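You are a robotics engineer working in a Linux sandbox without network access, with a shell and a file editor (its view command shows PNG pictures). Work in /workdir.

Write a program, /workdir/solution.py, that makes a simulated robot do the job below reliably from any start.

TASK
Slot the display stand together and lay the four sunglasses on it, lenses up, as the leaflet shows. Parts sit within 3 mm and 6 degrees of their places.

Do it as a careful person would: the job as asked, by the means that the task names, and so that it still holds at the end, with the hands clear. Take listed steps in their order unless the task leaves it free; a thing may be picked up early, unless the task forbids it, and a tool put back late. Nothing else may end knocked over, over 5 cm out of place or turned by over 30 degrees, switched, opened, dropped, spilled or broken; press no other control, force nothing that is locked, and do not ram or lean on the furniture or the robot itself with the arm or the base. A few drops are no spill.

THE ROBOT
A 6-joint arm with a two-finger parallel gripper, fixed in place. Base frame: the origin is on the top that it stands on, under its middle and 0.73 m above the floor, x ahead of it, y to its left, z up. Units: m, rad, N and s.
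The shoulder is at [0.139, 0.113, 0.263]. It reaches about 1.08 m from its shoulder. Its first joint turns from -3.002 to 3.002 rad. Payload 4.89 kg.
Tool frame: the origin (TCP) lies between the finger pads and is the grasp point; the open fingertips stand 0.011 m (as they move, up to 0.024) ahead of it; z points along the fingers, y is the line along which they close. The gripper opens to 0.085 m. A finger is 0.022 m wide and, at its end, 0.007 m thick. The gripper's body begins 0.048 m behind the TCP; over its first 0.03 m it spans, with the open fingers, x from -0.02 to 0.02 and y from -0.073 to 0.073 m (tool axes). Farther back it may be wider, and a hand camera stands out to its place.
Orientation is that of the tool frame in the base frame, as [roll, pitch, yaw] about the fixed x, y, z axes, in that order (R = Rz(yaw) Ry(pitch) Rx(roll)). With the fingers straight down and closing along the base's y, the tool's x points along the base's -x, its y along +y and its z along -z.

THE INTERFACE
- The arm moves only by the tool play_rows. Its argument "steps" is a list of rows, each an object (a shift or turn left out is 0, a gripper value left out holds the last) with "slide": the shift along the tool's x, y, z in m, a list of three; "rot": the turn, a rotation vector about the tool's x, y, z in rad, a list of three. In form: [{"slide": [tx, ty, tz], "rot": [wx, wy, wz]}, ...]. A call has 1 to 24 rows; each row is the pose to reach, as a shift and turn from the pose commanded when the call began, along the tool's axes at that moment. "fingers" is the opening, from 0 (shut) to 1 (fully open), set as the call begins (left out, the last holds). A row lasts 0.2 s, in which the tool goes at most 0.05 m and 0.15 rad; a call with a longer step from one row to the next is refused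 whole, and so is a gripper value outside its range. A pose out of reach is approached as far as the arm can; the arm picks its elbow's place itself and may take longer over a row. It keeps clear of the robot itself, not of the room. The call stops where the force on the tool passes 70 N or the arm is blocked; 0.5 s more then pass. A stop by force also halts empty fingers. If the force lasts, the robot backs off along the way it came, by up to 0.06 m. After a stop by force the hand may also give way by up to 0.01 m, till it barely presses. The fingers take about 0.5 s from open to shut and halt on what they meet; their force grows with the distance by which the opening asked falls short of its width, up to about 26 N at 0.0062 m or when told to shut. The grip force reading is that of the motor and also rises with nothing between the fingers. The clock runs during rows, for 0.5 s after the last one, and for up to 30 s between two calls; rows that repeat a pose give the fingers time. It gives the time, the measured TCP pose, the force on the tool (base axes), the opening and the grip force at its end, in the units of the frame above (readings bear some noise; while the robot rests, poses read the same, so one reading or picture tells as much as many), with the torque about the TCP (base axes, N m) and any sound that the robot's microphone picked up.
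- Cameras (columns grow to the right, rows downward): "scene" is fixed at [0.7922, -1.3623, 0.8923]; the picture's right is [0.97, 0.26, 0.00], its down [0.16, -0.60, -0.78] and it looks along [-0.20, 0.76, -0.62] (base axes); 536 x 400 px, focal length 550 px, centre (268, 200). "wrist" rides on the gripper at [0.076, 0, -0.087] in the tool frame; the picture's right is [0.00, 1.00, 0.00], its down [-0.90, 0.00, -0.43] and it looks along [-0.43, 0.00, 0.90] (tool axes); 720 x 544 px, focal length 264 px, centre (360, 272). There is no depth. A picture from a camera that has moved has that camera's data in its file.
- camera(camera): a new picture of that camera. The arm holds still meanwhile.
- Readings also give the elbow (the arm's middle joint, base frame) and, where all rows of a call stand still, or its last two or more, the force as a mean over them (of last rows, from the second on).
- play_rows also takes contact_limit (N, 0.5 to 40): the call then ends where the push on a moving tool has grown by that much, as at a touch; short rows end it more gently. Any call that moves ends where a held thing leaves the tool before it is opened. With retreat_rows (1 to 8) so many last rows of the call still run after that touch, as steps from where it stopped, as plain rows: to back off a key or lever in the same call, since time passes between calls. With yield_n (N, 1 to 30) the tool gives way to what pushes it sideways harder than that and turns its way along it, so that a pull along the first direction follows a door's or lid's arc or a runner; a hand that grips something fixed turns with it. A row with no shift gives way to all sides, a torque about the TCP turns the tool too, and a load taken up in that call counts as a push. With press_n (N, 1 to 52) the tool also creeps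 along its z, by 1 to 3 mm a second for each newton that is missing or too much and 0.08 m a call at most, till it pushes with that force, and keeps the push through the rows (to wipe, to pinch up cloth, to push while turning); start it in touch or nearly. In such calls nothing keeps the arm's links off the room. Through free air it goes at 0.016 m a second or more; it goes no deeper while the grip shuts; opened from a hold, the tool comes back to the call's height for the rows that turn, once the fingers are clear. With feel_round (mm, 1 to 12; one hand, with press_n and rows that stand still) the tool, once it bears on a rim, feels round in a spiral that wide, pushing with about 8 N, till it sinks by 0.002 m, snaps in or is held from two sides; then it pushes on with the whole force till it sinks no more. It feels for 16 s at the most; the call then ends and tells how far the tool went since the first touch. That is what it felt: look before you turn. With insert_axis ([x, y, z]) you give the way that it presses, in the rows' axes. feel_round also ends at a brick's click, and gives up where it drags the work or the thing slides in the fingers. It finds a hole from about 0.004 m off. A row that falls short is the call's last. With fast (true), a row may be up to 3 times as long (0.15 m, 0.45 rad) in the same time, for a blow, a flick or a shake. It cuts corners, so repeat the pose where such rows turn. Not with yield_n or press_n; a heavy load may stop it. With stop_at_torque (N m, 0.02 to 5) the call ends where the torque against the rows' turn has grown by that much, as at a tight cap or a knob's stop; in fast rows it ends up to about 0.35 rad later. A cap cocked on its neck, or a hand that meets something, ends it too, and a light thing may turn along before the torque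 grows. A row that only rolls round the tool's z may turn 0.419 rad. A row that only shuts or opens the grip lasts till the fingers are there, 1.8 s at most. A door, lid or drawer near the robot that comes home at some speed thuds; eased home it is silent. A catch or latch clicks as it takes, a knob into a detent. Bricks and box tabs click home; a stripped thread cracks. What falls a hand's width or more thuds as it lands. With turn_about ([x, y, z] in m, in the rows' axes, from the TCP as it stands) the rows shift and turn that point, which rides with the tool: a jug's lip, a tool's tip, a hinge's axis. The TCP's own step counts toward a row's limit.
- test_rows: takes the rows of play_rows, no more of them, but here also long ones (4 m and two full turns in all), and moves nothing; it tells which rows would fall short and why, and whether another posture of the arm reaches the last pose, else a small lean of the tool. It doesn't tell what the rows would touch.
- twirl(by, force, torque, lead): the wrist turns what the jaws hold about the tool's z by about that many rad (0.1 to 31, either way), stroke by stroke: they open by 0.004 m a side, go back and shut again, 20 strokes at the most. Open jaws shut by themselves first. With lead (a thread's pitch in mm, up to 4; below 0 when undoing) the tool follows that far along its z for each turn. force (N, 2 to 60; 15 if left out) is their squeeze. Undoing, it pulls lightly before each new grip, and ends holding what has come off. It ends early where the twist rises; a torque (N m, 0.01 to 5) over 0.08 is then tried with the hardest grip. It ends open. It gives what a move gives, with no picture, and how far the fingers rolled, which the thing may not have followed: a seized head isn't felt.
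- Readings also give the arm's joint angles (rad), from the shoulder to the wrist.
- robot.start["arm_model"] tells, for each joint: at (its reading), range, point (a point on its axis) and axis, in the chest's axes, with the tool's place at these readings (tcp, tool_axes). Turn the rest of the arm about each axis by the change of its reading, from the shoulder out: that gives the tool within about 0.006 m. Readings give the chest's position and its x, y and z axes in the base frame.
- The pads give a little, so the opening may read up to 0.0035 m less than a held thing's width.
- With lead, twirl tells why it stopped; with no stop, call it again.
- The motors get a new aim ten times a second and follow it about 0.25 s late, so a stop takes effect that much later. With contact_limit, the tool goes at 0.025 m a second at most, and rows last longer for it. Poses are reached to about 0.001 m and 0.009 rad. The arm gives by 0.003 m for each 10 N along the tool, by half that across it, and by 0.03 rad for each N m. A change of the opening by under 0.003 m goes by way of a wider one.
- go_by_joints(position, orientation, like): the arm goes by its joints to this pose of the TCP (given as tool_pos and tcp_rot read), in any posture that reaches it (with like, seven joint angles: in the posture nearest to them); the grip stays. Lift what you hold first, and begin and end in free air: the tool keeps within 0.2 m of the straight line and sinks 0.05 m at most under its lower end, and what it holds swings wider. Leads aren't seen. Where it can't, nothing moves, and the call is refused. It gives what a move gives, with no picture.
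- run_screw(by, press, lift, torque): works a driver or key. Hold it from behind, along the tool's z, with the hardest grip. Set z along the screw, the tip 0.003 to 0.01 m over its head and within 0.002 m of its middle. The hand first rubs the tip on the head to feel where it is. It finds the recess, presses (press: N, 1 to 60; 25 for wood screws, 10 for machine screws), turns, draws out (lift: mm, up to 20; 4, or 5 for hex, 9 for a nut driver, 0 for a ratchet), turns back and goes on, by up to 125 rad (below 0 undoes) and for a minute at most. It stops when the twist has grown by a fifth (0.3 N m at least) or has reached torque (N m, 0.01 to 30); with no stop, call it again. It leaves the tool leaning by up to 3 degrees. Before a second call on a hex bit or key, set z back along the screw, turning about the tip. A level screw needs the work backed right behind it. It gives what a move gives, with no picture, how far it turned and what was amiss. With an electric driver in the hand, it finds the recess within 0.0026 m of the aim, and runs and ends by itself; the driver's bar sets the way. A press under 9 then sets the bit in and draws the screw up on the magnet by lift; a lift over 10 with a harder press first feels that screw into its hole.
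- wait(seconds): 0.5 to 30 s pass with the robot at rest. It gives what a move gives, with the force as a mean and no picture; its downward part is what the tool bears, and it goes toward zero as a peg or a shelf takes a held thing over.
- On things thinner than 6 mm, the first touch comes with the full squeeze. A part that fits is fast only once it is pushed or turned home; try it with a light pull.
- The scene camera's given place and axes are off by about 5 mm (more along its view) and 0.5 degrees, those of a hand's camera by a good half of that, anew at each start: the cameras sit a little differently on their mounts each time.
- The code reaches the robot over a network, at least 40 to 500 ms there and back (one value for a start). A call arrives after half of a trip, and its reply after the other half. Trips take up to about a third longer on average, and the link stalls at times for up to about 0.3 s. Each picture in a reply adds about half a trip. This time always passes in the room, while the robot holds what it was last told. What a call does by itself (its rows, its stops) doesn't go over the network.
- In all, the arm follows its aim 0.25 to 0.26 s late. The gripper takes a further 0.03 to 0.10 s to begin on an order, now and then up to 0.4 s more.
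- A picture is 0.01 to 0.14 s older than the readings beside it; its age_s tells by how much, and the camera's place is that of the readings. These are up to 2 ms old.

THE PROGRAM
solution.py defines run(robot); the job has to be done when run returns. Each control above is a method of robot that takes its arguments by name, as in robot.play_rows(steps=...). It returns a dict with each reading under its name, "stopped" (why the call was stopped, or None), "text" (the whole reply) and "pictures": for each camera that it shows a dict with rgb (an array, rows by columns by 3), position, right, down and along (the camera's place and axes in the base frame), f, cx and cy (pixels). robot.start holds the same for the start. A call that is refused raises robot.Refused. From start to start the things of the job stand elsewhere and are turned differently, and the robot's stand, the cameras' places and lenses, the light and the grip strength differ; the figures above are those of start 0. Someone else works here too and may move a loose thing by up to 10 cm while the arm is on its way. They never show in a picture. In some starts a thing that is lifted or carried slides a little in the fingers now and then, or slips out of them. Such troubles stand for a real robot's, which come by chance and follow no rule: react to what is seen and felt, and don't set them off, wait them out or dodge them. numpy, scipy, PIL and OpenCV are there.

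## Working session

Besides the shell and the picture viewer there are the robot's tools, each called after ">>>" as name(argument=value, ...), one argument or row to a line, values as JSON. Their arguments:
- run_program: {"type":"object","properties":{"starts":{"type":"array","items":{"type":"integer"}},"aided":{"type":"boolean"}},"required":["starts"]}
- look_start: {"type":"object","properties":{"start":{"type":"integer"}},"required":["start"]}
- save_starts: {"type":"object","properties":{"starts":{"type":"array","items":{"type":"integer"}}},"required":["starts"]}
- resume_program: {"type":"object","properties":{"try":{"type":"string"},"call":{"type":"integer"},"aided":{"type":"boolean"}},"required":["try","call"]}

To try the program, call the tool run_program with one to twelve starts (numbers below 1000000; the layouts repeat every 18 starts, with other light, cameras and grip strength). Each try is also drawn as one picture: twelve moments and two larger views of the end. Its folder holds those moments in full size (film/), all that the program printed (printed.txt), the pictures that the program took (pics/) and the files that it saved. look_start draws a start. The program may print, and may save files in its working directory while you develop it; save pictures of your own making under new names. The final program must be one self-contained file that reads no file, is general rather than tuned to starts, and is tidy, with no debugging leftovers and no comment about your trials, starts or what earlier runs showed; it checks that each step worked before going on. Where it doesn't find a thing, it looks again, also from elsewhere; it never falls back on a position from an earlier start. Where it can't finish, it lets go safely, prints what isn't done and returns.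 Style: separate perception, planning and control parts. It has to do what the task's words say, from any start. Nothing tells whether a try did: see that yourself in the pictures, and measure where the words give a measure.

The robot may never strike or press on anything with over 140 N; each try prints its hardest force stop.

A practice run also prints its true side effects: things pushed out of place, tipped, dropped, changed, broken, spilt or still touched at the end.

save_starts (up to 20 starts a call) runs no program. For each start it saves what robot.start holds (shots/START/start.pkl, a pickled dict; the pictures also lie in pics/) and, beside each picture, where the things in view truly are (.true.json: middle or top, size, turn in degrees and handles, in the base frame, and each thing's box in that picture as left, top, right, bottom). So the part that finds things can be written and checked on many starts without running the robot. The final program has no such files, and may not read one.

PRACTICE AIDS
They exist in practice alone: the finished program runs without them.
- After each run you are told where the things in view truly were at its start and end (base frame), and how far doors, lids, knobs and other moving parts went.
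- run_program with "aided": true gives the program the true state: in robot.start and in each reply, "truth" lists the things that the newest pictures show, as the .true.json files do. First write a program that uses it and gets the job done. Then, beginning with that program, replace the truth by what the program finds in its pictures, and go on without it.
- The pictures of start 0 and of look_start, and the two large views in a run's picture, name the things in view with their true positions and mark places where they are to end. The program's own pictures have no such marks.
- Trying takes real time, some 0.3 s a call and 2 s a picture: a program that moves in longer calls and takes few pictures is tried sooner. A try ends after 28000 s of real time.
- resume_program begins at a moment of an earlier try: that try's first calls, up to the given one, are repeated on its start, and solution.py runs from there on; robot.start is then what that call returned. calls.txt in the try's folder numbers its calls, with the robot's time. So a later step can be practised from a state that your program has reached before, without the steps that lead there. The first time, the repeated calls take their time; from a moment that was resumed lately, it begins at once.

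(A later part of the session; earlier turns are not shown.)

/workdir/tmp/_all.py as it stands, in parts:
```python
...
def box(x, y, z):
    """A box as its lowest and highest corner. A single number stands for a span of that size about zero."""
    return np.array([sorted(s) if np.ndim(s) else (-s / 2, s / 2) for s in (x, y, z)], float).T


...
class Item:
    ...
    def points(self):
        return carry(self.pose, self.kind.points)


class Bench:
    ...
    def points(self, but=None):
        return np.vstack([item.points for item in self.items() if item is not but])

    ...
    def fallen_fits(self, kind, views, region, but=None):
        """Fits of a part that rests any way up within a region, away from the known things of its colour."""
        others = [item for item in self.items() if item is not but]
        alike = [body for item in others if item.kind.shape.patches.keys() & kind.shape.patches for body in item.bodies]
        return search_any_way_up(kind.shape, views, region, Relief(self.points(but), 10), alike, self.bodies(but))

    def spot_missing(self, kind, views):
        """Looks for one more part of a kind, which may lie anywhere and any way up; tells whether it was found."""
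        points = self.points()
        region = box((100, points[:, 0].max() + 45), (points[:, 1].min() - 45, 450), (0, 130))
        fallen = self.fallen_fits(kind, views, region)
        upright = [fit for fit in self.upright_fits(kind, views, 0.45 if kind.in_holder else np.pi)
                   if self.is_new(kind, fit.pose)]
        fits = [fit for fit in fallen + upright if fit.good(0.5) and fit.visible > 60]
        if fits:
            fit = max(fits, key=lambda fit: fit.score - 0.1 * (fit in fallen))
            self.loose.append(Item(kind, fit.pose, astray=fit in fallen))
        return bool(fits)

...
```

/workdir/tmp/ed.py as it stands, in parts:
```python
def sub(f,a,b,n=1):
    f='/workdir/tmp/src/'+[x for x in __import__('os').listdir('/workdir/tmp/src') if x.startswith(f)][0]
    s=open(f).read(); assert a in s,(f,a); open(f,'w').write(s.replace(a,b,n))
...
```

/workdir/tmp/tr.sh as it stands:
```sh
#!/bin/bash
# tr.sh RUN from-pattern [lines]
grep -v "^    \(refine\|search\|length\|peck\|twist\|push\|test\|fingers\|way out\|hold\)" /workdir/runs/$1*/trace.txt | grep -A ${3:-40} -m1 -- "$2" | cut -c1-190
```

>>> run_program(
  starts=[90,91,92,93,94,95,96,97],
  aided=true,
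)

```text
start 90: the program ran to its end; ended at 1018 s after 508 calls; force stops 0; side effects: none; picture: runs/058_start90/film.png
truly, at the start (base frame, m): stand base middle [0.474, -0.379, 0.009], turned 88.0 degrees; stepped cheek middle [0.426, -0.081, 0.057], turned 83.0 degrees; forked post middle [0.598, -0.095, 0.075], turned 83.0 degrees; stepped cheek middle [0.43, -0.045, 0.057], turned 83.0 degrees; forked post middle [0.605, -0.039, 0.075], turned 83.0 degrees; mirror sign middle [0.453, -0.01, 0.054], turned 173.0 degrees; front rail middle [0.533, -0.707, 0.018], turned 180.0 degrees; shelf board middle [0.518, -0.61, 0.015], turned 177.0 degrees; white sunglasses middle [0.542, -0.157, 0.013], turned -176.0 degrees; front rail middle [0.361, -0.705, 0.018], turned 180.0 degrees; shelf board middle [0.333, -0.6, 0.015], turned 177.0 degrees; green sunglasses middle [0.335, -0.231, 0.013], turned 175.0 degrees; front rail middle [0.534, -0.671, 0.018], turned 180.0 degrees; shelf board middle [0.523, -0.531, 0.015], turned 177.0 degrees; purple sunglasses middle [0.495, -0.228, 0.013], turned 178.0 degrees; front rail middle [0.362, -0.669, 0.018], turned 180.0 degrees
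truly, at the end (base frame, m): stand base middle [0.474, -0.379, 0.009], turned 88.0 degrees; stepped cheek middle [0.486, -0.329, 0.057], turned 88.0 degrees; forked post middle [0.344, -0.302, 0.076], turned 88.0 degrees; stepped cheek middle [0.483, -0.429, 0.057], turned 88.0 degrees; forked post middle [0.339, -0.446, 0.076], turned 88.0 degrees; mirror sign middle [0.342, -0.374, 0.172], turned 88.0 degrees; front rail middle [0.542, -0.381, 0.06], turned 89.0 degrees; shelf board middle [0.45, -0.378, 0.085], turned 89.0 degrees; white sunglasses middle [0.576, -0.383, 0.057], turned 87.0 degrees; front rail middle [0.416, -0.377, 0.104], turned 88.0 degrees; shelf board middle [0.387, -0.376, 0.107], turned 88.0 degrees; green sunglasses middle [0.513, -0.381, 0.079], turned 87.0 degrees; front rail middle [0.605, -0.383, 0.038], turned 88.0 degrees; shelf board middle [0.576, -0.383, 0.041], turned 88.0 degrees; purple sunglasses middle [0.451, -0.379, 0.101], turned 88.0 degrees; front rail middle [0.479, -0.379, 0.082], turned 88.0 degrees
The stand is complete. @508
end calls 508 clock 1017.8 cpu 93 @508

start 91: the program ran to its end; ended at 1189 s after 588 calls; force stops 0; side effects: none; picture: runs/058_start91/film.png
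truly, at the start (base frame, m): stand base middle [0.455, -0.432, 0.009], turned 89.0 degrees; stepped cheek middle [0.304, -0.115, 0.057], turned 76.0 degrees; forked post middle [0.473, -0.149, 0.075], turned 76.0 degrees; stepped cheek middle [0.312, -0.08, 0.057], turned 76.0 degrees; forked post middle [0.487, -0.095, 0.075], turned 76.0 degrees; mirror sign middle [0.339, -0.048, 0.054], turned 166.0 degrees; front rail middle [0.521, -0.758, 0.018], turned 180.0 degrees; shelf board middle [0.54, -0.665, 0.015], turned 178.0 degrees; white sunglasses middle [0.531, -0.231, 0.013], turned 178.0 degrees; front rail middle [0.349, -0.758, 0.018], turned 180.0 degrees; shelf board middle [0.354, -0.66, 0.015], turned 178.0 degrees; green sunglasses middle [0.343, -0.29, 0.013], turned -179.0 degrees; front rail middle [0.521, -0.722, 0.018], turned 180.0 degrees; shelf board middle [0.543, -0.585, 0.015], turned 178.0 degrees; purple sunglasses middle [0.507, -0.295, 0.013], turned 174.0 degrees; front rail middle [0.349, -0.722, 0.018], turned 180.0 degrees
truly, at the end (base frame, m): stand base middle [0.455, -0.432, 0.009], turned 89.0 degrees; stepped cheek middle [0.467, -0.383, 0.057], turned 89.0 degrees; forked post middle [0.324, -0.357, 0.076], turned 89.0 degrees; stepped cheek middle [0.465, -0.483, 0.057], turned 89.0 degrees; forked post middle [0.32, -0.501, 0.076], turned 89.0 degrees; mirror sign middle [0.322, -0.429, 0.172], turned 88.0 degrees; front rail middle [0.523, -0.434, 0.06], turned 89.0 degrees; shelf board middle [0.368, -0.43, 0.107], turned -91.0 degrees; white sunglasses middle [0.558, -0.435, 0.057], turned 88.0 degrees; front rail middle [0.397, -0.431, 0.104], turned 89.0 degrees; shelf board middle [0.431, -0.432, 0.085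], turned 89.0 degrees; green sunglasses middle [0.494, -0.433, 0.079], turned 88.0 degrees; front rail middle [0.586, -0.436, 0.038], turned 89.0 degrees; shelf board middle [0.557, -0.435, 0.041], turned 89.0 degrees; purple sunglasses middle [0.432, -0.432, 0.101], turned 88.0 degrees; front rail middle [0.46, -0.433, 0.082], turned 89.0 degrees
second cheek: the cheek slipped out of the fingers @55
second cheek: the cheek is not where it was @65
second cheek: the cheek is not where it was @75
white sunglasses: the fingers missed the white sunglasses @457
The stand is complete. @588
end calls 588 clock 1188.6 cpu 166 @588

start 92: the program ran to its end; ended at 1111 s after 471 calls; force stops 0; side effects: none; picture: runs/058_start92/film.png
truly, at the start (base frame, m): stand base middle [0.434, -0.339, 0.009], turned 89.0 degrees; stepped cheek middle [0.421, -0.014, 0.057], turned 89.0 degrees; forked post middle [0.594, -0.009, 0.075], turned 89.0 degrees; stepped cheek middle [0.421, 0.022, 0.057], turned 89.0 degrees; forked post middle [0.595, 0.047, 0.075], turned 89.0 degrees; mirror sign middle [0.44, 0.059, 0.054], turned 179.0 degrees; front rail middle [0.535, -0.669, 0.018], turned 180.0 degrees; shelf board middle [0.533, -0.575, 0.015], turned 178.0 degrees; white sunglasses middle [0.517, -0.124, 0.013], turned 177.0 degrees; front rail middle [0.363, -0.668, 0.018], turned 180.0 degrees; shelf board middle [0.347, -0.569, 0.015], turned 178.0 degrees; green sunglasses middle [0.339, -0.203, 0.013], turned 172.0 degrees; front rail middle [0.535, -0.633, 0.018], turned 180.0 degrees; shelf board middle [0.536, -0.495, 0.015], turned 178.0 degrees; purple sunglasses middle [0.545, -0.189, 0.013], turned -171.0 degrees; front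 rail middle [0.363, -0.632, 0.018], turned 180.0 degrees
truly, at the end (base frame, m): stand base middle [0.434, -0.339, 0.009], turned 89.0 degrees; stepped cheek middle [0.445, -0.289, 0.057], turned 89.0 degrees; forked post middle [0.302, -0.266, 0.076], turned 90.0 degrees; stepped cheek middle [0.444, -0.389, 0.057], turned 89.0 degrees; forked post middle [0.3, -0.41, 0.076], turned 89.0 degrees; mirror sign middle [0.301, -0.338, 0.172], turned 89.0 degrees; front rail middle [0.376, -0.339, 0.104], turned 89.0 degrees; shelf board middle [0.347, -0.338, 0.107], turned 90.0 degrees; white sunglasses middle [0.535, -0.34, 0.057], turned 88.0 degrees; front rail middle [0.44, -0.339, 0.082], turned 90.0 degrees; shelf board middle [0.41, -0.339, 0.085], turned 90.0 degrees; green sunglasses middle [0.473, -0.339, 0.079], turned 88.0 degrees; front rail middle [0.566, -0.34, 0.038], turned 90.0 degrees; shelf board middle [0.536, -0.34, 0.041], turned 90.0 degrees; purple sunglasses middle [0.411, -0.339, 0.101], turned 89.0 degrees; front rail middle [0.503, -0.34, 0.06], turned 90.0 degrees
The stand is complete. @471
end calls 471 clock 1111.2 cpu 96 @471

start 93: the program ran to its end; ended at 1323 s after 548 calls; force stops 0; side effects: none; picture: runs/058_start93/film.png
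truly, at the start (base frame, m): stand base middle [0.386, -0.429, 0.009], turned 94.0 degrees; stepped cheek middle [0.323, -0.103, 0.057], turned 80.0 degrees; forked post middle [0.495, -0.125, 0.075], turned 80.0 degrees; stepped cheek middle [0.329, -0.068, 0.057], turned 80.0 degrees; forked post middle [0.505, -0.07, 0.075], turned 80.0 degrees; mirror sign middle [0.354, -0.034, 0.054], turned 170.0 degrees; front rail middle [0.466, -0.767, 0.018], turned 178.0 degrees; shelf board middle [0.503, -0.662, 0.015], turned 180.0 degrees; white sunglasses middle [0.463, -0.198, 0.013], turned -178.0 degrees; front rail middle [0.294, -0.761, 0.018], turned 178.0 degrees; shelf board middle [0.317, -0.66, 0.015], turned 180.0 degrees; green sunglasses middle [0.295, -0.288, 0.013], turned -173.0 degrees; front rail middle [0.467, -0.731, 0.018], turned 178.0 degrees; shelf board middle [0.503, -0.582, 0.015], turned 180.0 degrees; purple sunglasses middle [0.463, -0.289, 0.013], turned -174.0 degrees; front rail middle [0.295, -0.725, 0.018], turned 178.0 degrees
truly, at the end (base frame, m): stand base middle [0.386, -0.429, 0.009], turned 94.0 degrees; stepped cheek middle [0.392, -0.379, 0.057], turned 94.0 degrees; forked post middle [0.248, -0.365, 0.076], turned 93.0 degrees; stepped cheek middle [0.399, -0.478, 0.057], turned 94.0 degrees; forked post middle [0.257, -0.509, 0.076], turned 93.0 degrees; mirror sign middle [0.253, -0.438, 0.172], turned 93.0 degrees; front rail middle [0.327, -0.433, 0.104], turned 94.0 degrees; shelf board middle [0.299, -0.434, 0.107], turned 94.0 degrees; white sunglasses middle [0.488, -0.423, 0.057], turned 93.0 degrees; front rail middle [0.391, -0.429, 0.082], turned 94.0 degrees; shelf board middle [0.362, -0.431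, 0.085], turned 94.0 degrees; green sunglasses middle [0.424, -0.427, 0.079], turned 93.0 degrees; front rail middle [0.516, -0.421, 0.038], turned 94.0 degrees; shelf board middle [0.488, -0.423, 0.041], turned 94.0 degrees; purple sunglasses middle [0.362, -0.431, 0.101], turned 93.0 degrees; front rail middle [0.454, -0.425, 0.06], turned 94.0 degrees
white sunglasses: the fingers missed the white sunglasses @376
The stand is complete. @548
end calls 548 clock 1323.1 cpu 134 @548

start 94: the program ran to its end; ended at 940 s after 477 calls; force stops 0; side effects: none; picture: runs/058_start94/film.png
truly, at the start (base frame, m): stand base middle [0.375, -0.38, 0.009], turned 86.0 degrees; stepped cheek middle [0.331, -0.058, 0.057], turned 85.0 degrees; forked post middle [0.504, -0.066, 0.075], turned 85.0 degrees; stepped cheek middle [0.334, -0.022, 0.057], turned 85.0 degrees; forked post middle [0.509, -0.01, 0.075], turned 85.0 degrees; mirror sign middle [0.355, 0.014, 0.054], turned 175.0 degrees; front rail middle [0.47, -0.715, 0.018], turned -179.0 degrees; shelf board middle [0.476, -0.612, 0.015], turned -178.0 degrees; white sunglasses middle [0.508, -0.135, 0.013], turned 178.0 degrees; front rail middle [0.298, -0.718, 0.018], turned -179.0 degrees; shelf board middle [0.29, -0.619, 0.015], turned -178.0 degrees; green sunglasses middle [0.264, -0.243, 0.013], turned -178.0 degrees; front rail middle [0.47, -0.679, 0.018], turned -179.0 degrees; shelf board middle [0.473, -0.532, 0.015], turned -178.0 degrees; purple sunglasses middle [0.443, -0.237, 0.013], turned 175.0 degrees; front rail middle [0.298, -0.682, 0.018], turned -179.0 degrees
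truly, at the end (base frame, m): stand base middle [0.375, -0.38, 0.009], turned 86.0 degrees; stepped cheek middle [0.388, -0.33, 0.057], turned 86.0 degrees; forked post middle [0.248, -0.298, 0.076], turned 86.0 degrees; stepped cheek middle [0.381, -0.43, 0.057], turned 86.0 degrees; forked post middle [0.237, -0.442, 0.076], turned 86.0 degrees; mirror sign middle [0.242, -0.369, 0.172], turned 86.0 degrees; front rail middle [0.379, -0.38, 0.082], turned 86.0 degrees; shelf board middle [0.287, -0.373, 0.107], turned 86.0 degrees; white sunglasses middle [0.475, -0.387, 0.057], turned 85.0 degrees; front rail middle [0.316, -0.375, 0.104], turned 86.0 degrees; shelf board middle [0.35, -0.377, 0.085], turned 86.0 degrees; green sunglasses middle [0.412, -0.382, 0.079], turned 85.0 degrees; front rail middle [0.505, -0.39, 0.038], turned 86.0 degrees; shelf board middle [0.476, -0.387, 0.041], turned 86.0 degrees; purple sunglasses middle [0.35, -0.378, 0.101], turned 85.0 degrees; front rail middle [0.442, -0.385, 0.06], turned 86.0 degrees
The stand is complete. @477
end calls 477 clock 940.2 cpu 94 @477

start 95: the program ran to its end; ended at 991 s after 467 calls; force stops 0; side effects: none; picture: runs/058_start95/film.png
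truly, at the start (base frame, m): stand base middle [0.462, -0.434, 0.009], turned 94.0 degrees; stepped cheek middle [0.378, -0.132, 0.057], turned 90.0 degrees; forked post middle [0.551, -0.122, 0.075], turned 90.0 degrees; stepped cheek middle [0.378, -0.096, 0.057], turned 90.0 degrees; forked post middle [0.551, -0.067, 0.075], turned 90.0 degrees; mirror sign middle [0.396, -0.058, 0.054], turned -180.0 degrees; front rail middle [0.542, -0.765, 0.018], turned -179.0 degrees; shelf board middle [0.509, -0.666, 0.015], turned 178.0 degrees; white sunglasses middle [0.511, -0.19, 0.013], turned -172.0 degrees; front rail middle [0.37, -0.768, 0.018], turned -179.0 degrees; shelf board middle [0.323, -0.659, 0.015], turned 178.0 degrees; green sunglasses middle [0.355, -0.295, 0.013], turned -175.0 degrees; front rail middle [0.541, -0.729, 0.018], turned -179.0 degrees; shelf board middle [0.512, -0.586, 0.015], turned 178.0 degrees; purple sunglasses middle [0.527, -0.275, 0.013], turned -160.0 degrees; front rail middle [0.369, -0.732, 0.018], turned -179.0 degrees
truly, at the end (base frame, m): stand base middle [0.461, -0.435, 0.009], turned 94.0 degrees; stepped cheek middle [0.467, -0.384, 0.057], turned 94.0 degrees; forked post middle [0.324, -0.372, 0.076], turned 94.0 degrees; stepped cheek middle [0.475, -0.484, 0.057], turned 94.0 degrees; forked post middle [0.333, -0.516, 0.076], turned 94.0 degrees; mirror sign middle [0.329, -0.444, 0.172], turned 94.0 degrees; front rail middle [0.528, -0.43, 0.06], turned 94.0 degrees; shelf board middle [0.436, -0.437, 0.085], turned 94.0 degrees; white sunglasses middle [0.562, -0.428, 0.057], turned 93.0 degrees; front rail middle [0.403, -0.439, 0.104], turned 94.0 degrees; shelf board middle [0.374, -0.441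, 0.107], turned 94.0 degrees; green sunglasses middle [0.5, -0.432, 0.079], turned 93.0 degrees; front rail middle [0.591, -0.426, 0.038], turned 94.0 degrees; shelf board middle [0.562, -0.428, 0.041], turned 94.0 degrees; purple sunglasses middle [0.437, -0.437, 0.101], turned 93.0 degrees; front rail middle [0.466, -0.435, 0.082], turned 94.0 degrees
The stand is complete. @467
end calls 467 clock 990.9 cpu 91 @467

start 96: the program ran to its end; ended at 1246 s after 563 calls; force stops 0; side effects: none; picture: runs/058_start96/film.png
truly, at the start (base frame, m): stand base middle [0.299, -0.426, 0.009], turned 95.0 degrees; stepped cheek middle [0.3, -0.136, 0.057], turned 100.0 degrees; forked post middle [0.469, -0.098, 0.075], turned 100.0 degrees; stepped cheek middle [0.293, -0.101, 0.057], turned 100.0 degrees; forked post middle [0.459, -0.043, 0.075], turned 100.0 degrees; mirror sign middle [0.305, -0.061, 0.054], turned -170.0 degrees; front rail middle [0.42, -0.758, 0.018], turned -180.0 degrees; shelf board middle [0.428, -0.652, 0.015], turned -177.0 degrees; white sunglasses middle [0.438, -0.225, 0.013], turned 173.0 degrees; front rail middle [0.248, -0.758, 0.018], turned -180.0 degrees; shelf board middle [0.242, -0.662, 0.015], turned -177.0 degrees; green sunglasses middle [0.245, -0.283, 0.013], turned -173.0 degrees; front rail middle [0.42, -0.722, 0.018], turned -180.0 degrees; shelf board middle [0.424, -0.573, 0.015], turned -177.0 degrees; purple sunglasses middle [0.419, -0.287, 0.013], turned -178.0 degrees; front rail middle [0.248, -0.722, 0.018], turned -180.0 degrees
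truly, at the end (base frame, m): stand base middle [0.298, -0.427, 0.009], turned 95.0 degrees; stepped cheek middle [0.304, -0.376, 0.057], turned 95.0 degrees; forked post middle [0.16, -0.365, 0.076], turned 95.0 degrees; stepped cheek middle [0.313, -0.476, 0.057], turned 95.0 degrees; forked post middle [0.171, -0.509, 0.076], turned 95.0 degrees; mirror sign middle [0.166, -0.437, 0.172], turned 94.0 degrees; front rail middle [0.24, -0.432, 0.104], turned 95.0 degrees; shelf board middle [0.211, -0.433, 0.107], turned 95.0 degrees; white sunglasses middle [0.401, -0.417, 0.057], turned 94.0 degrees; front rail middle [0.303, -0.426, 0.082], turned 95.0 degrees; shelf board middle [0.274, -0.429, 0.085], turned 95.0 degrees; green sunglasses middle [0.337, -0.424, 0.079], turned 95.0 degrees; front rail middle [0.429, -0.416, 0.038], turned 95.0 degrees; shelf board middle [0.4, -0.418, 0.041], turned 95.0 degrees; purple sunglasses middle [0.275, -0.429, 0.101], turned 95.0 degrees; front rail middle [0.366, -0.421, 0.06], turned 95.0 degrees
first cheek: the cheek slipped out of the fingers @25
second post: the post does not go in @372
The stand is complete. @563
end calls 563 clock 1245.6 cpu 117 @563

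start 97: the program ran to its end; ended at 950 s after 478 calls; force stops 0; side effects: none; picture: runs/058_start97/film.png
truly, at the start (base frame, m): stand base middle [0.45, -0.432, 0.009], turned 93.0 degrees; stepped cheek middle [0.353, -0.134, 0.057], turned 95.0 degrees; forked post middle [0.525, -0.112, 0.075], turned 95.0 degrees; stepped cheek middle [0.35, -0.098, 0.057], turned 95.0 degrees; forked post middle [0.52, -0.056, 0.075], turned 95.0 degrees; mirror sign middle [0.365, -0.059, 0.054], turned -175.0 degrees; front rail middle [0.51, -0.756, 0.018], turned -177.0 degrees; shelf board middle [0.527, -0.654, 0.015], turned 179.0 degrees; white sunglasses middle [0.522, -0.201, 0.013], turned -178.0 degrees; front rail middle [0.338, -0.764, 0.018], turned -177.0 degrees; shelf board middle [0.341, -0.652, 0.015], turned 179.0 degrees; green sunglasses middle [0.314, -0.282, 0.013], turned 179.0 degrees; front rail middle [0.508, -0.72, 0.018], turned -177.0 degrees; shelf board middle [0.528, -0.574, 0.015], turned 179.0 degrees; purple sunglasses middle [0.526, -0.287, 0.013], turned 176.0 degrees; front rail middle [0.337, -0.728, 0.018], turned -177.0 degrees
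truly, at the end (base frame, m): stand base middle [0.45, -0.432, 0.009], turned 93.0 degrees; stepped cheek middle [0.458, -0.381, 0.057], turned 93.0 degrees; forked post middle [0.314, -0.366, 0.076], turned 93.0 degrees; stepped cheek middle [0.463, -0.481, 0.057], turned 93.0 degrees; forked post middle [0.321, -0.51, 0.076], turned 93.0 degrees; mirror sign middle [0.318, -0.438, 0.172], turned 93.0 degrees; front rail middle [0.518, -0.429, 0.06], turned 93.0 degrees; shelf board middle [0.363, -0.436, 0.107], turned 93.0 degrees; white sunglasses middle [0.552, -0.428, 0.057], turned 92.0 degrees; front rail middle [0.392, -0.435, 0.104], turned 93.0 degrees; shelf board middle [0.426, -0.433, 0.085], turned 93.0 degrees; green sunglasses middle [0.49, -0.43, 0.079], turned 92.0 degrees; front rail middle [0.581, -0.426, 0.038], turned 93.0 degrees; shelf board middle [0.552, -0.427, 0.041], turned 93.0 degrees; purple sunglasses middle [0.427, -0.433, 0.101], turned 93.0 degrees; front rail middle [0.455, -0.432, 0.082], turned 93.0 degrees
The stand is complete. @478
end calls 478 clock 949.9 cpu 92 @478
```

```bash
cd /workdir/tmp; cp -r src src_058; bash tr.sh 058_start91 "== second cheek" 22; echo; grep -A28 -m1 "== white" ../runs/058_start91/trace.txt | cut -c1-150; echo; grep -A14 -m1 "== white" ../runs/058_start93/trace.txt | cut -c1-150; echo;  grep -A50 -m1 "== second post" ../runs/058_start96/trace.txt | grep -v "refine\|search" | cut -c1-120
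```

```text
== second cheek call 42 clock 111.7 cpu 29
    grasp True 6 [-26.   0.  32.] [-24.   0. -97.] cost 0.0 room -0.1 at [298.  -76.7  46.5] tilt 0.24
    ! 55 ['stopped in row 7: the held thing left the tool; the commanded pose is now the measured one']
second cheek: the cheek slipped out of the fingers @55
    anyway ['0.49,0.46*0.99/856', '0.50,0.46*0.99/859', '0.49,0.45*1.00/917'] [ 701.7 -326.3   16.7]
second cheek: the cheek is not where it was @65
    anyway ['0.52,0.49*1.00/1116', '0.49,0.47*1.00/1074', '0.49,0.47*1.00/1092'] [ 704.5 -404.9    8. ]
second cheek: the cheek is not where it was @75
    anyway ['0.86,0.81*0.91/589', '0.85,0.81*0.89/584', '0.58,0.55*1.00/769'] [316.4 -59.5  66.6]
    anyway ['0.87,0.82*0.92/693', '0.86,0.81*0.92/693', '0.73,0.70*0.93/642'] [316.3 -60.3  69. ]
  examine 86 True [300.7 -61.6  59.7] [ 97.7 -21.1  -0.2] [ 9.3 42.4 90.1]
    layby [648.5  84.    0.   -0.    0.   -6.3]
    grasp False 6 [-94.   0.  54.] [-26.   0. -97.] cost 0.33 room 11.2 at [300.7 -61.6  59.7] tilt 0.52
  laid 132 [-105.3   -2.6   53.    -0.    -0.  -174.5] tool [-185.3   11.4  150.8] [-25.    5.  -96.7]
    anyway ['0.91,0.85*1.00/716', '0.70,0.61*0.99/708', '0.67,0.56*0.98/632'] [543.8  82.4  53.3]
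  examine 136 True [529.1  85.1  42.6] [ 98.4 -18.   -0. ] [  0.   0. 100.]
    grasp True 6 [-26.   0.  32.] [   0.    0. -100.] cost 0.0 room 20.0 at [529.1  85.1  42.6] tilt 0.0
  placed second cheek True [ 0.2  0.2  0.   0.9 -0.  -0.2]
== rail of step 1 call 160 clock 330.5 cpu 83
    grasp True 6 [ 0.  0. 20.] [   0.    0. -100.] cost 0.0 room 2.0 at [ 523.2 -721.7   17.5] tilt 0.01
  placed rail of step 1 True [-0.4  0.1 -0.  -9.6 -0.   0.8]
== rail of step 2 call 182 clock 374.6 cpu 86
    grasp True 6 [ 0.  0. 20.] [   0.    0. -100.] cost 0.0 room 1.9 at [ 522.3 -757.5   17.5] tilt 0.01

== white sunglasses call 447 clock 892.1 cpu 116
    search 1.00,1.00*0.87/118 0.69,0.67*0.74/118 0.57,0.54*0.57/118 0.47,0.45*0.58/118 0.45,0.44*0.50/118 [-0.1  0.2  0.2 -2.9  0.1  1.6]
    length 1.00,1.00*0.87/118 [-0.1  0.2  0.2 -2.6  0.1  1.7]
    grasp True 35 [33.  2. 36.] [  0. -12. -99.] cost 0.02 room 17.6 at [ 530.2 -233.8   10.2] tilt 0.12
    way out [-0. -0.]
    refine 1.00,1.00*0.84/118 [-0.1 -0.   0.2 -5.   4.  -0.2]
    fingers 0 0.0 [ 0.1 -0.2  0. ]
    fingers 45 45.1 [ 0.1  0.4 -0.3]
white sunglasses: the fingers missed the white sunglasses @457
    refine 0.93,0.89*0.83/6876 [-0.   0.4  0.   0.   0.  -0.8]
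    refine 0.04,0.03*0.01/472 [-0.   0.2  0.  -0.   0.  -0.3]
    refine 0.77,0.75*0.70/472 [ 0.1 -0.2  0.  -0.   0.   0.1]
    refine 0.84,0.83*0.82/472 [-0.  -0.   0.  -0.   0.   1.9]
    refine 0.98,0.98*0.86/427 [-0.  -0.   0.  -0.   0.  -0.2]
    anyway ['1.00,1.00*0.90/472', '1.00,1.00*0.90/472', '0.96,0.96*0.88/472'] [ 576.2 -169.2   -0.2]
    search 0.99,0.99*0.88/472 0.99,0.99*0.88/472 0.71,0.70*0.60/472 0.71,0.70*0.60/472 0.70,0.66*0.59/472 [176.2 201.7  -0.   -0.    0.  -50. ]
    search 0.96,0.96*0.96/118 0.71,0.68*0.66/118 0.54,0.49*0.66/118 0.60,0.56*0.52/118 0.54,0.48*0.56/118 [-0.2  0.3  0.2 -1.7  0.1  1.9]
    length 0.97,0.97*0.96/118 [-0.2  0.3  0.2 -0.6  0.   2. ]
    grasp True 35 [33.  2. 36.] [  0. -12. -99.] cost 0.02 room 91.4 at [ 575.8 -170.6   10.1] tilt 0.12
    way out [ 0. -0.]
    refine 0.99,0.99*0.95/118 [-0.1 -0.2  0.2 -6.7  5.7 -1.5]
    fingers 0 34.8 [-0.6 -0.3  0. ]
    length 0.94,0.94*0.85/103 [ 0.  -0.1  0.1 -0.5 -0.6 15.5]
    search 0.88,0.87*0.85/103 0.81,0.81*0.80/103 0.74,0.69*0.79/103 [ -0.3  -0.   -3.2   0.3 -13.9  12.2]
    refine 0.89,0.87*0.90/967 [-0.3  0.1  0.  -0.   0.  -0.6]
    peck 484 1 [-0.2  0.7  0.6 -2.  -0.3 -0.8] [-0.9 -0.2  1. ]
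    fingers 39 39.0 [-0.3  0.5 -0.2]
    refine 0.85,0.82*0.73/925 [ 0.1 -0.2  0.  -0.   0.  -0.1]
    refine 0.94,0.94*0.88/118 [ -0.2  -0.1  -0.  -27.    2.4 -10.8]

== white sunglasses call 366 clock 894.8 cpu 65
    search 1.00,1.00*0.94/118 0.63,0.61*0.68/118 0.50,0.46*0.74/118 0.47,0.43*0.58/118 0.52,0.48*0.50/118 [-0.1  0.1  0.1 -3.7  0.   2.2]
    length 1.00,1.00*0.94/118 [-0.1  0.1  0.1 -3.8  0.   2.2]
    grasp True 35 [33.  2. 35.] [  0. -18. -98.] cost 0.0 room 14.0 at [ 462.3 -200.6   10.1] tilt 0.18
    way out [ 0. -0.]
    refine 1.00,1.00*0.87/118 [-0.2 -0.5  0.4 -9.2  3.2 -1.4]
    fingers 0 0.1 [0.4 0.2 1.2]
    fingers 45 44.9 [0.2 0.  0.4]
white sunglasses: the fingers missed the white sunglasses @376
    refine 0.89,0.85*0.84/6224 [-0.1  0.1  0.   0.  -0.  -1.9]
    refine 0.33,0.28*0.25/354 [-0.2  0.3  0.  -0.   0.  -1.8]
    refine 0.75,0.73*0.66/354 [-0.1 -0.   0.  -0.  -0.   2. ]
    refine 0.87,0.86*0.78/354 [ 0.1 -0.1  0.  -0.  -0.   1.7]
    refine 0.98,0.98*0.90/242 [ 0. -0. -0. -0.  0. -0.]
    anyway ['1.00,1.00*0.94/354', '0.72,0.71*0.66/354', '0.65,0.63*0.63/354'] [ 403.6 -200.1    0.2]

== second post call 317 clock 716.4 cpu 71
    length 0.96,0.93*0.98/132 [-0.1  0.3  0.   5.  -0.2 -1.4]
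    grasp True 14 [ 0.  0. 62.] [   0.   -0. -100.] cost 0.0 room 41.6 at [458.8 -43.4  79.3] tilt 0.0
    fingers 0 14.1 [0.1 0.  0.3]
    length 0.85,0.82*0.63/108 [-2.7 -0.   0.1 -0.   0.4 -0.4]
    peck 333 1 [ 0.2  9.2 13.9  4.3  1.6  1.7] [0.2 0.3 0.1]
    hold [-2.9 -0.  -0.5 -0.  -2.7 -0.4]
    peck 336 1 [-0.6 -0.4 14.   4.3  1.6  1.7] [0.4 0.5 0.2]
    twist 337 [-0.7 -0.7 13.9  2.3  0.6  3.7] [-0.2  0.2  3. ]
    peck 339 1 [ 0.2  0.7 14.   2.3  0.6  3.7] [ 0.7 -0.7  0.8]
    twist 340 [ 0.1  0.2 13.9  1.3  0.6  5.7] [-0.5  0.6  3.6]
    peck 342 1 [ 1.4  0.1 14.1  1.3  0.6  5.7] [-0.6 -0.2  0.5]
    twist 343 [ 1.  -0.2 14.1 -2.7  1.6  7.7] [ 0.6 -0.5  2.9]
    peck 345 1 [ 0.1  1.8 13.9  3.3  1.6  7.7] [-0.4 -0.6 -0.1]
    twist 346 [ 0.1  1.3 13.8  1.3 -0.4  7.6] [ 0.1 -0.4  5.6]
    peck 348 1 [-1.5 -0.  14.   0.3 -1.6  6.6] [ 0.8 -0.2  0.3]
    twist 349 [-1.  -0.4 13.8  0.3 -3.6 10.6] [ 0.5 -0.2  5. ]
    twist 350 [-1.  -0.2 13.8  1.3 -3.6  7.6] [-0.6  0.3  2.5]
    peck 352 1 [ 0.2 -1.4 14.1  1.3 -3.6  7.6] [-1.  -0.5 -0.2]
    twist 353 [ 0.1 -1.7 14.   1.3 -3.6  5.6] [-0.9 -0.4  3.4]
    peck 355 1 [-1.3  0.7 14.   1.3 -5.6  7.6] [-0.3  0.3  0.2]
    twist 356 [-1.1  0.3 13.9  2.3 -6.6  5.6] [0.5 0.1 2.7]
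    peck 358 1 [ 0.9  0.9 13.9  2.3  0.6  5.7] [-0.2  0.3  0. ]
    twist 359 [ 0.8  0.5 13.8  1.3 -0.6 10.6] [-1.2  0.6  3.4]
    peck 361 1 [-1.5  1.7 14.1  0.3  0.4  2.7] [-0.1  0.7  0.4]
    twist 362 [-1.4  1.7 14.  -0.7 -1.6  2.6] [ 0.2 -1.   3.4]
    peck 364 1 [ 1.9 -1.6 13.8 -0.7 -1.6  2.6] [ 0.   0.3 -0.5]
    twist 365 [ 1.8 -1.9 13.8 -0.7 -3.6  3.6] [-0.8 -0.1  5. ]
    peck 367 1 [ 2.5 -0.8 14.1  0.3 -3.6  3.6] [-0.6 -0.4 -0.6]
    twist 368 [ 2.3 -1.5 13.8  0.3 -5.6  7.6] [1.  0.6 5.3]
    twist 369 [ 2.5 -1.  14.  -0.7 -1.6  7.6] [-0.1 -0.7  3.3]
    peck 371 1 [ 2.4  0.  14.   2.3 -1.6  7.6] [-0.5 -0.8  0.2]
    twist 372 [ 2.5 -0.2 13.9  2.3 -3.6 10.6] [0.2 0.1 3.8]
second post: the post does not go in @372
    length 0.87,0.87*0.61/110 [ 4.3 -0.   0.  -0.6  0.2 -0.2]
    peck 386 1 [ 0.   8.1 15.5 -0.5 -4.2  3.4] [0.5 0.2 0.3]
    length 0.85,0.82*0.62/110 [ 0.   0.  -0.  -0.1 -0.6 -0.1]
    hold [ 1.4 -0.1  1.  -0.7 -3.1 -0.7]
    peck 389 0 [ 0.1  0.1  8.2 -1.1 -4.3  3.5] [-0.5 -0.2  0.1]
    peck 391 0 [ 0.4 -0.2  1.9 -1.1 -4.3  3.5] [-0.6  0.3 -0.4]
```

```bash
cd /workdir/tmp; python3 - <<'EOF'
from ed import *
sub('c_', """        region = box((100, points[:, 0].max() + 45), (points[:, 1].min() - 45, 450), (0, 130))
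        fallen = self.fallen_fits(kind, views, region)
""", """        front = points[:, 0].max() + 18 if self.layby is None else self.layby[0, 3]
        fallen = self.fallen_fits(kind, views, box((100, front), (points[:, 1].min() - 45, 450), (0, 130)))
""")
EOF
sed -i 's/^def after_any.*/def after_any(r, pre, *a): print("    anyway", [fs(f) for f in r[:3]], r[0].pose[:3, 3])/' src/z_dev.py
timeout 570 python3 bm.py 058,052 cheek,rail,sunglasses
```

```text
052_start84 53 cheek found True [ 411.89 -438.55   51.15] err 1.3 ['0.87,0.86*0.96/977', '0.72,0.68*0.95/954'] 10s
052_start85 29 cheek found True [ 432.57 -367.26   71.16] err 0.6 ['0.97,0.96*0.99/1170', '0.73,0.68*0.99/899'] 9s
052_start86 137 rail found True [ 359.45 -730.59   15.18] err 0.8 ['0.93,0.93*0.96/393', '0.93,0.93*0.96/393'] 5s
052_start87 577 yellow sunglasses found True [ 229.93 -220.93   21.04] err None ['0.98,0.98*0.82/143', '0.98,0.98*0.82/143'] 9s
052_start88 57 cheek found False [316.02 -96.31  57.  ] err 0.3 ['0.95,0.93*0.98/447', '0.95,0.93*0.98/447'] 9s
052_start88 154 rail found True [ 412.68 -471.88   71.46] err 0.6 ['0.90,0.89*0.98/556', '0.90,0.89*0.97/553'] 5s
052_start88 908 green sunglasses found True [ 292.99 -268.8     0.05] err 13.0 ['0.98,0.98*0.94/365', '0.77,0.74*0.74/366'] 9s
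052_start89 169 rail found True [ 377.51 -560.26   32.22] err 18.1 ['0.75,0.71*0.83/512', '0.78,0.75*0.74/441'] 5s
052_start89 515 green sunglasses found True [ 460.94 -385.15   99.02] err 12.7 ['0.85,0.85*0.65/351', '0.90,0.89*0.56/353'] 9s
058_start91 55 cheek found True [316.76 -59.91  68.02] err 1.3 ['0.87,0.83*0.91/517', '0.87,0.83*0.91/517'] 8s
058_start96 25 cheek found False [ 299.95 -136.55   57.  ] err 0.5 ['0.53,0.48*0.90/339', '0.54,0.50*0.84/420'] 9s
```

```bash
cd /workdir; ls; wc -l tmp/src/*.py; ls runs | tail -5
```

```text
pics
runs
shots
solution.py
start0
tmp
   360 tmp/src/a_geometry.py
   426 tmp/src/b_perception.py
   336 tmp/src/c_bench.py
   478 tmp/src/d_planning.py
   558 tmp/src/e_control.py
    38 tmp/src/f_job.py
   114 tmp/src/z_dev.py
  2310 total
058_start93
058_start94
058_start95
058_start96
058_start97
```

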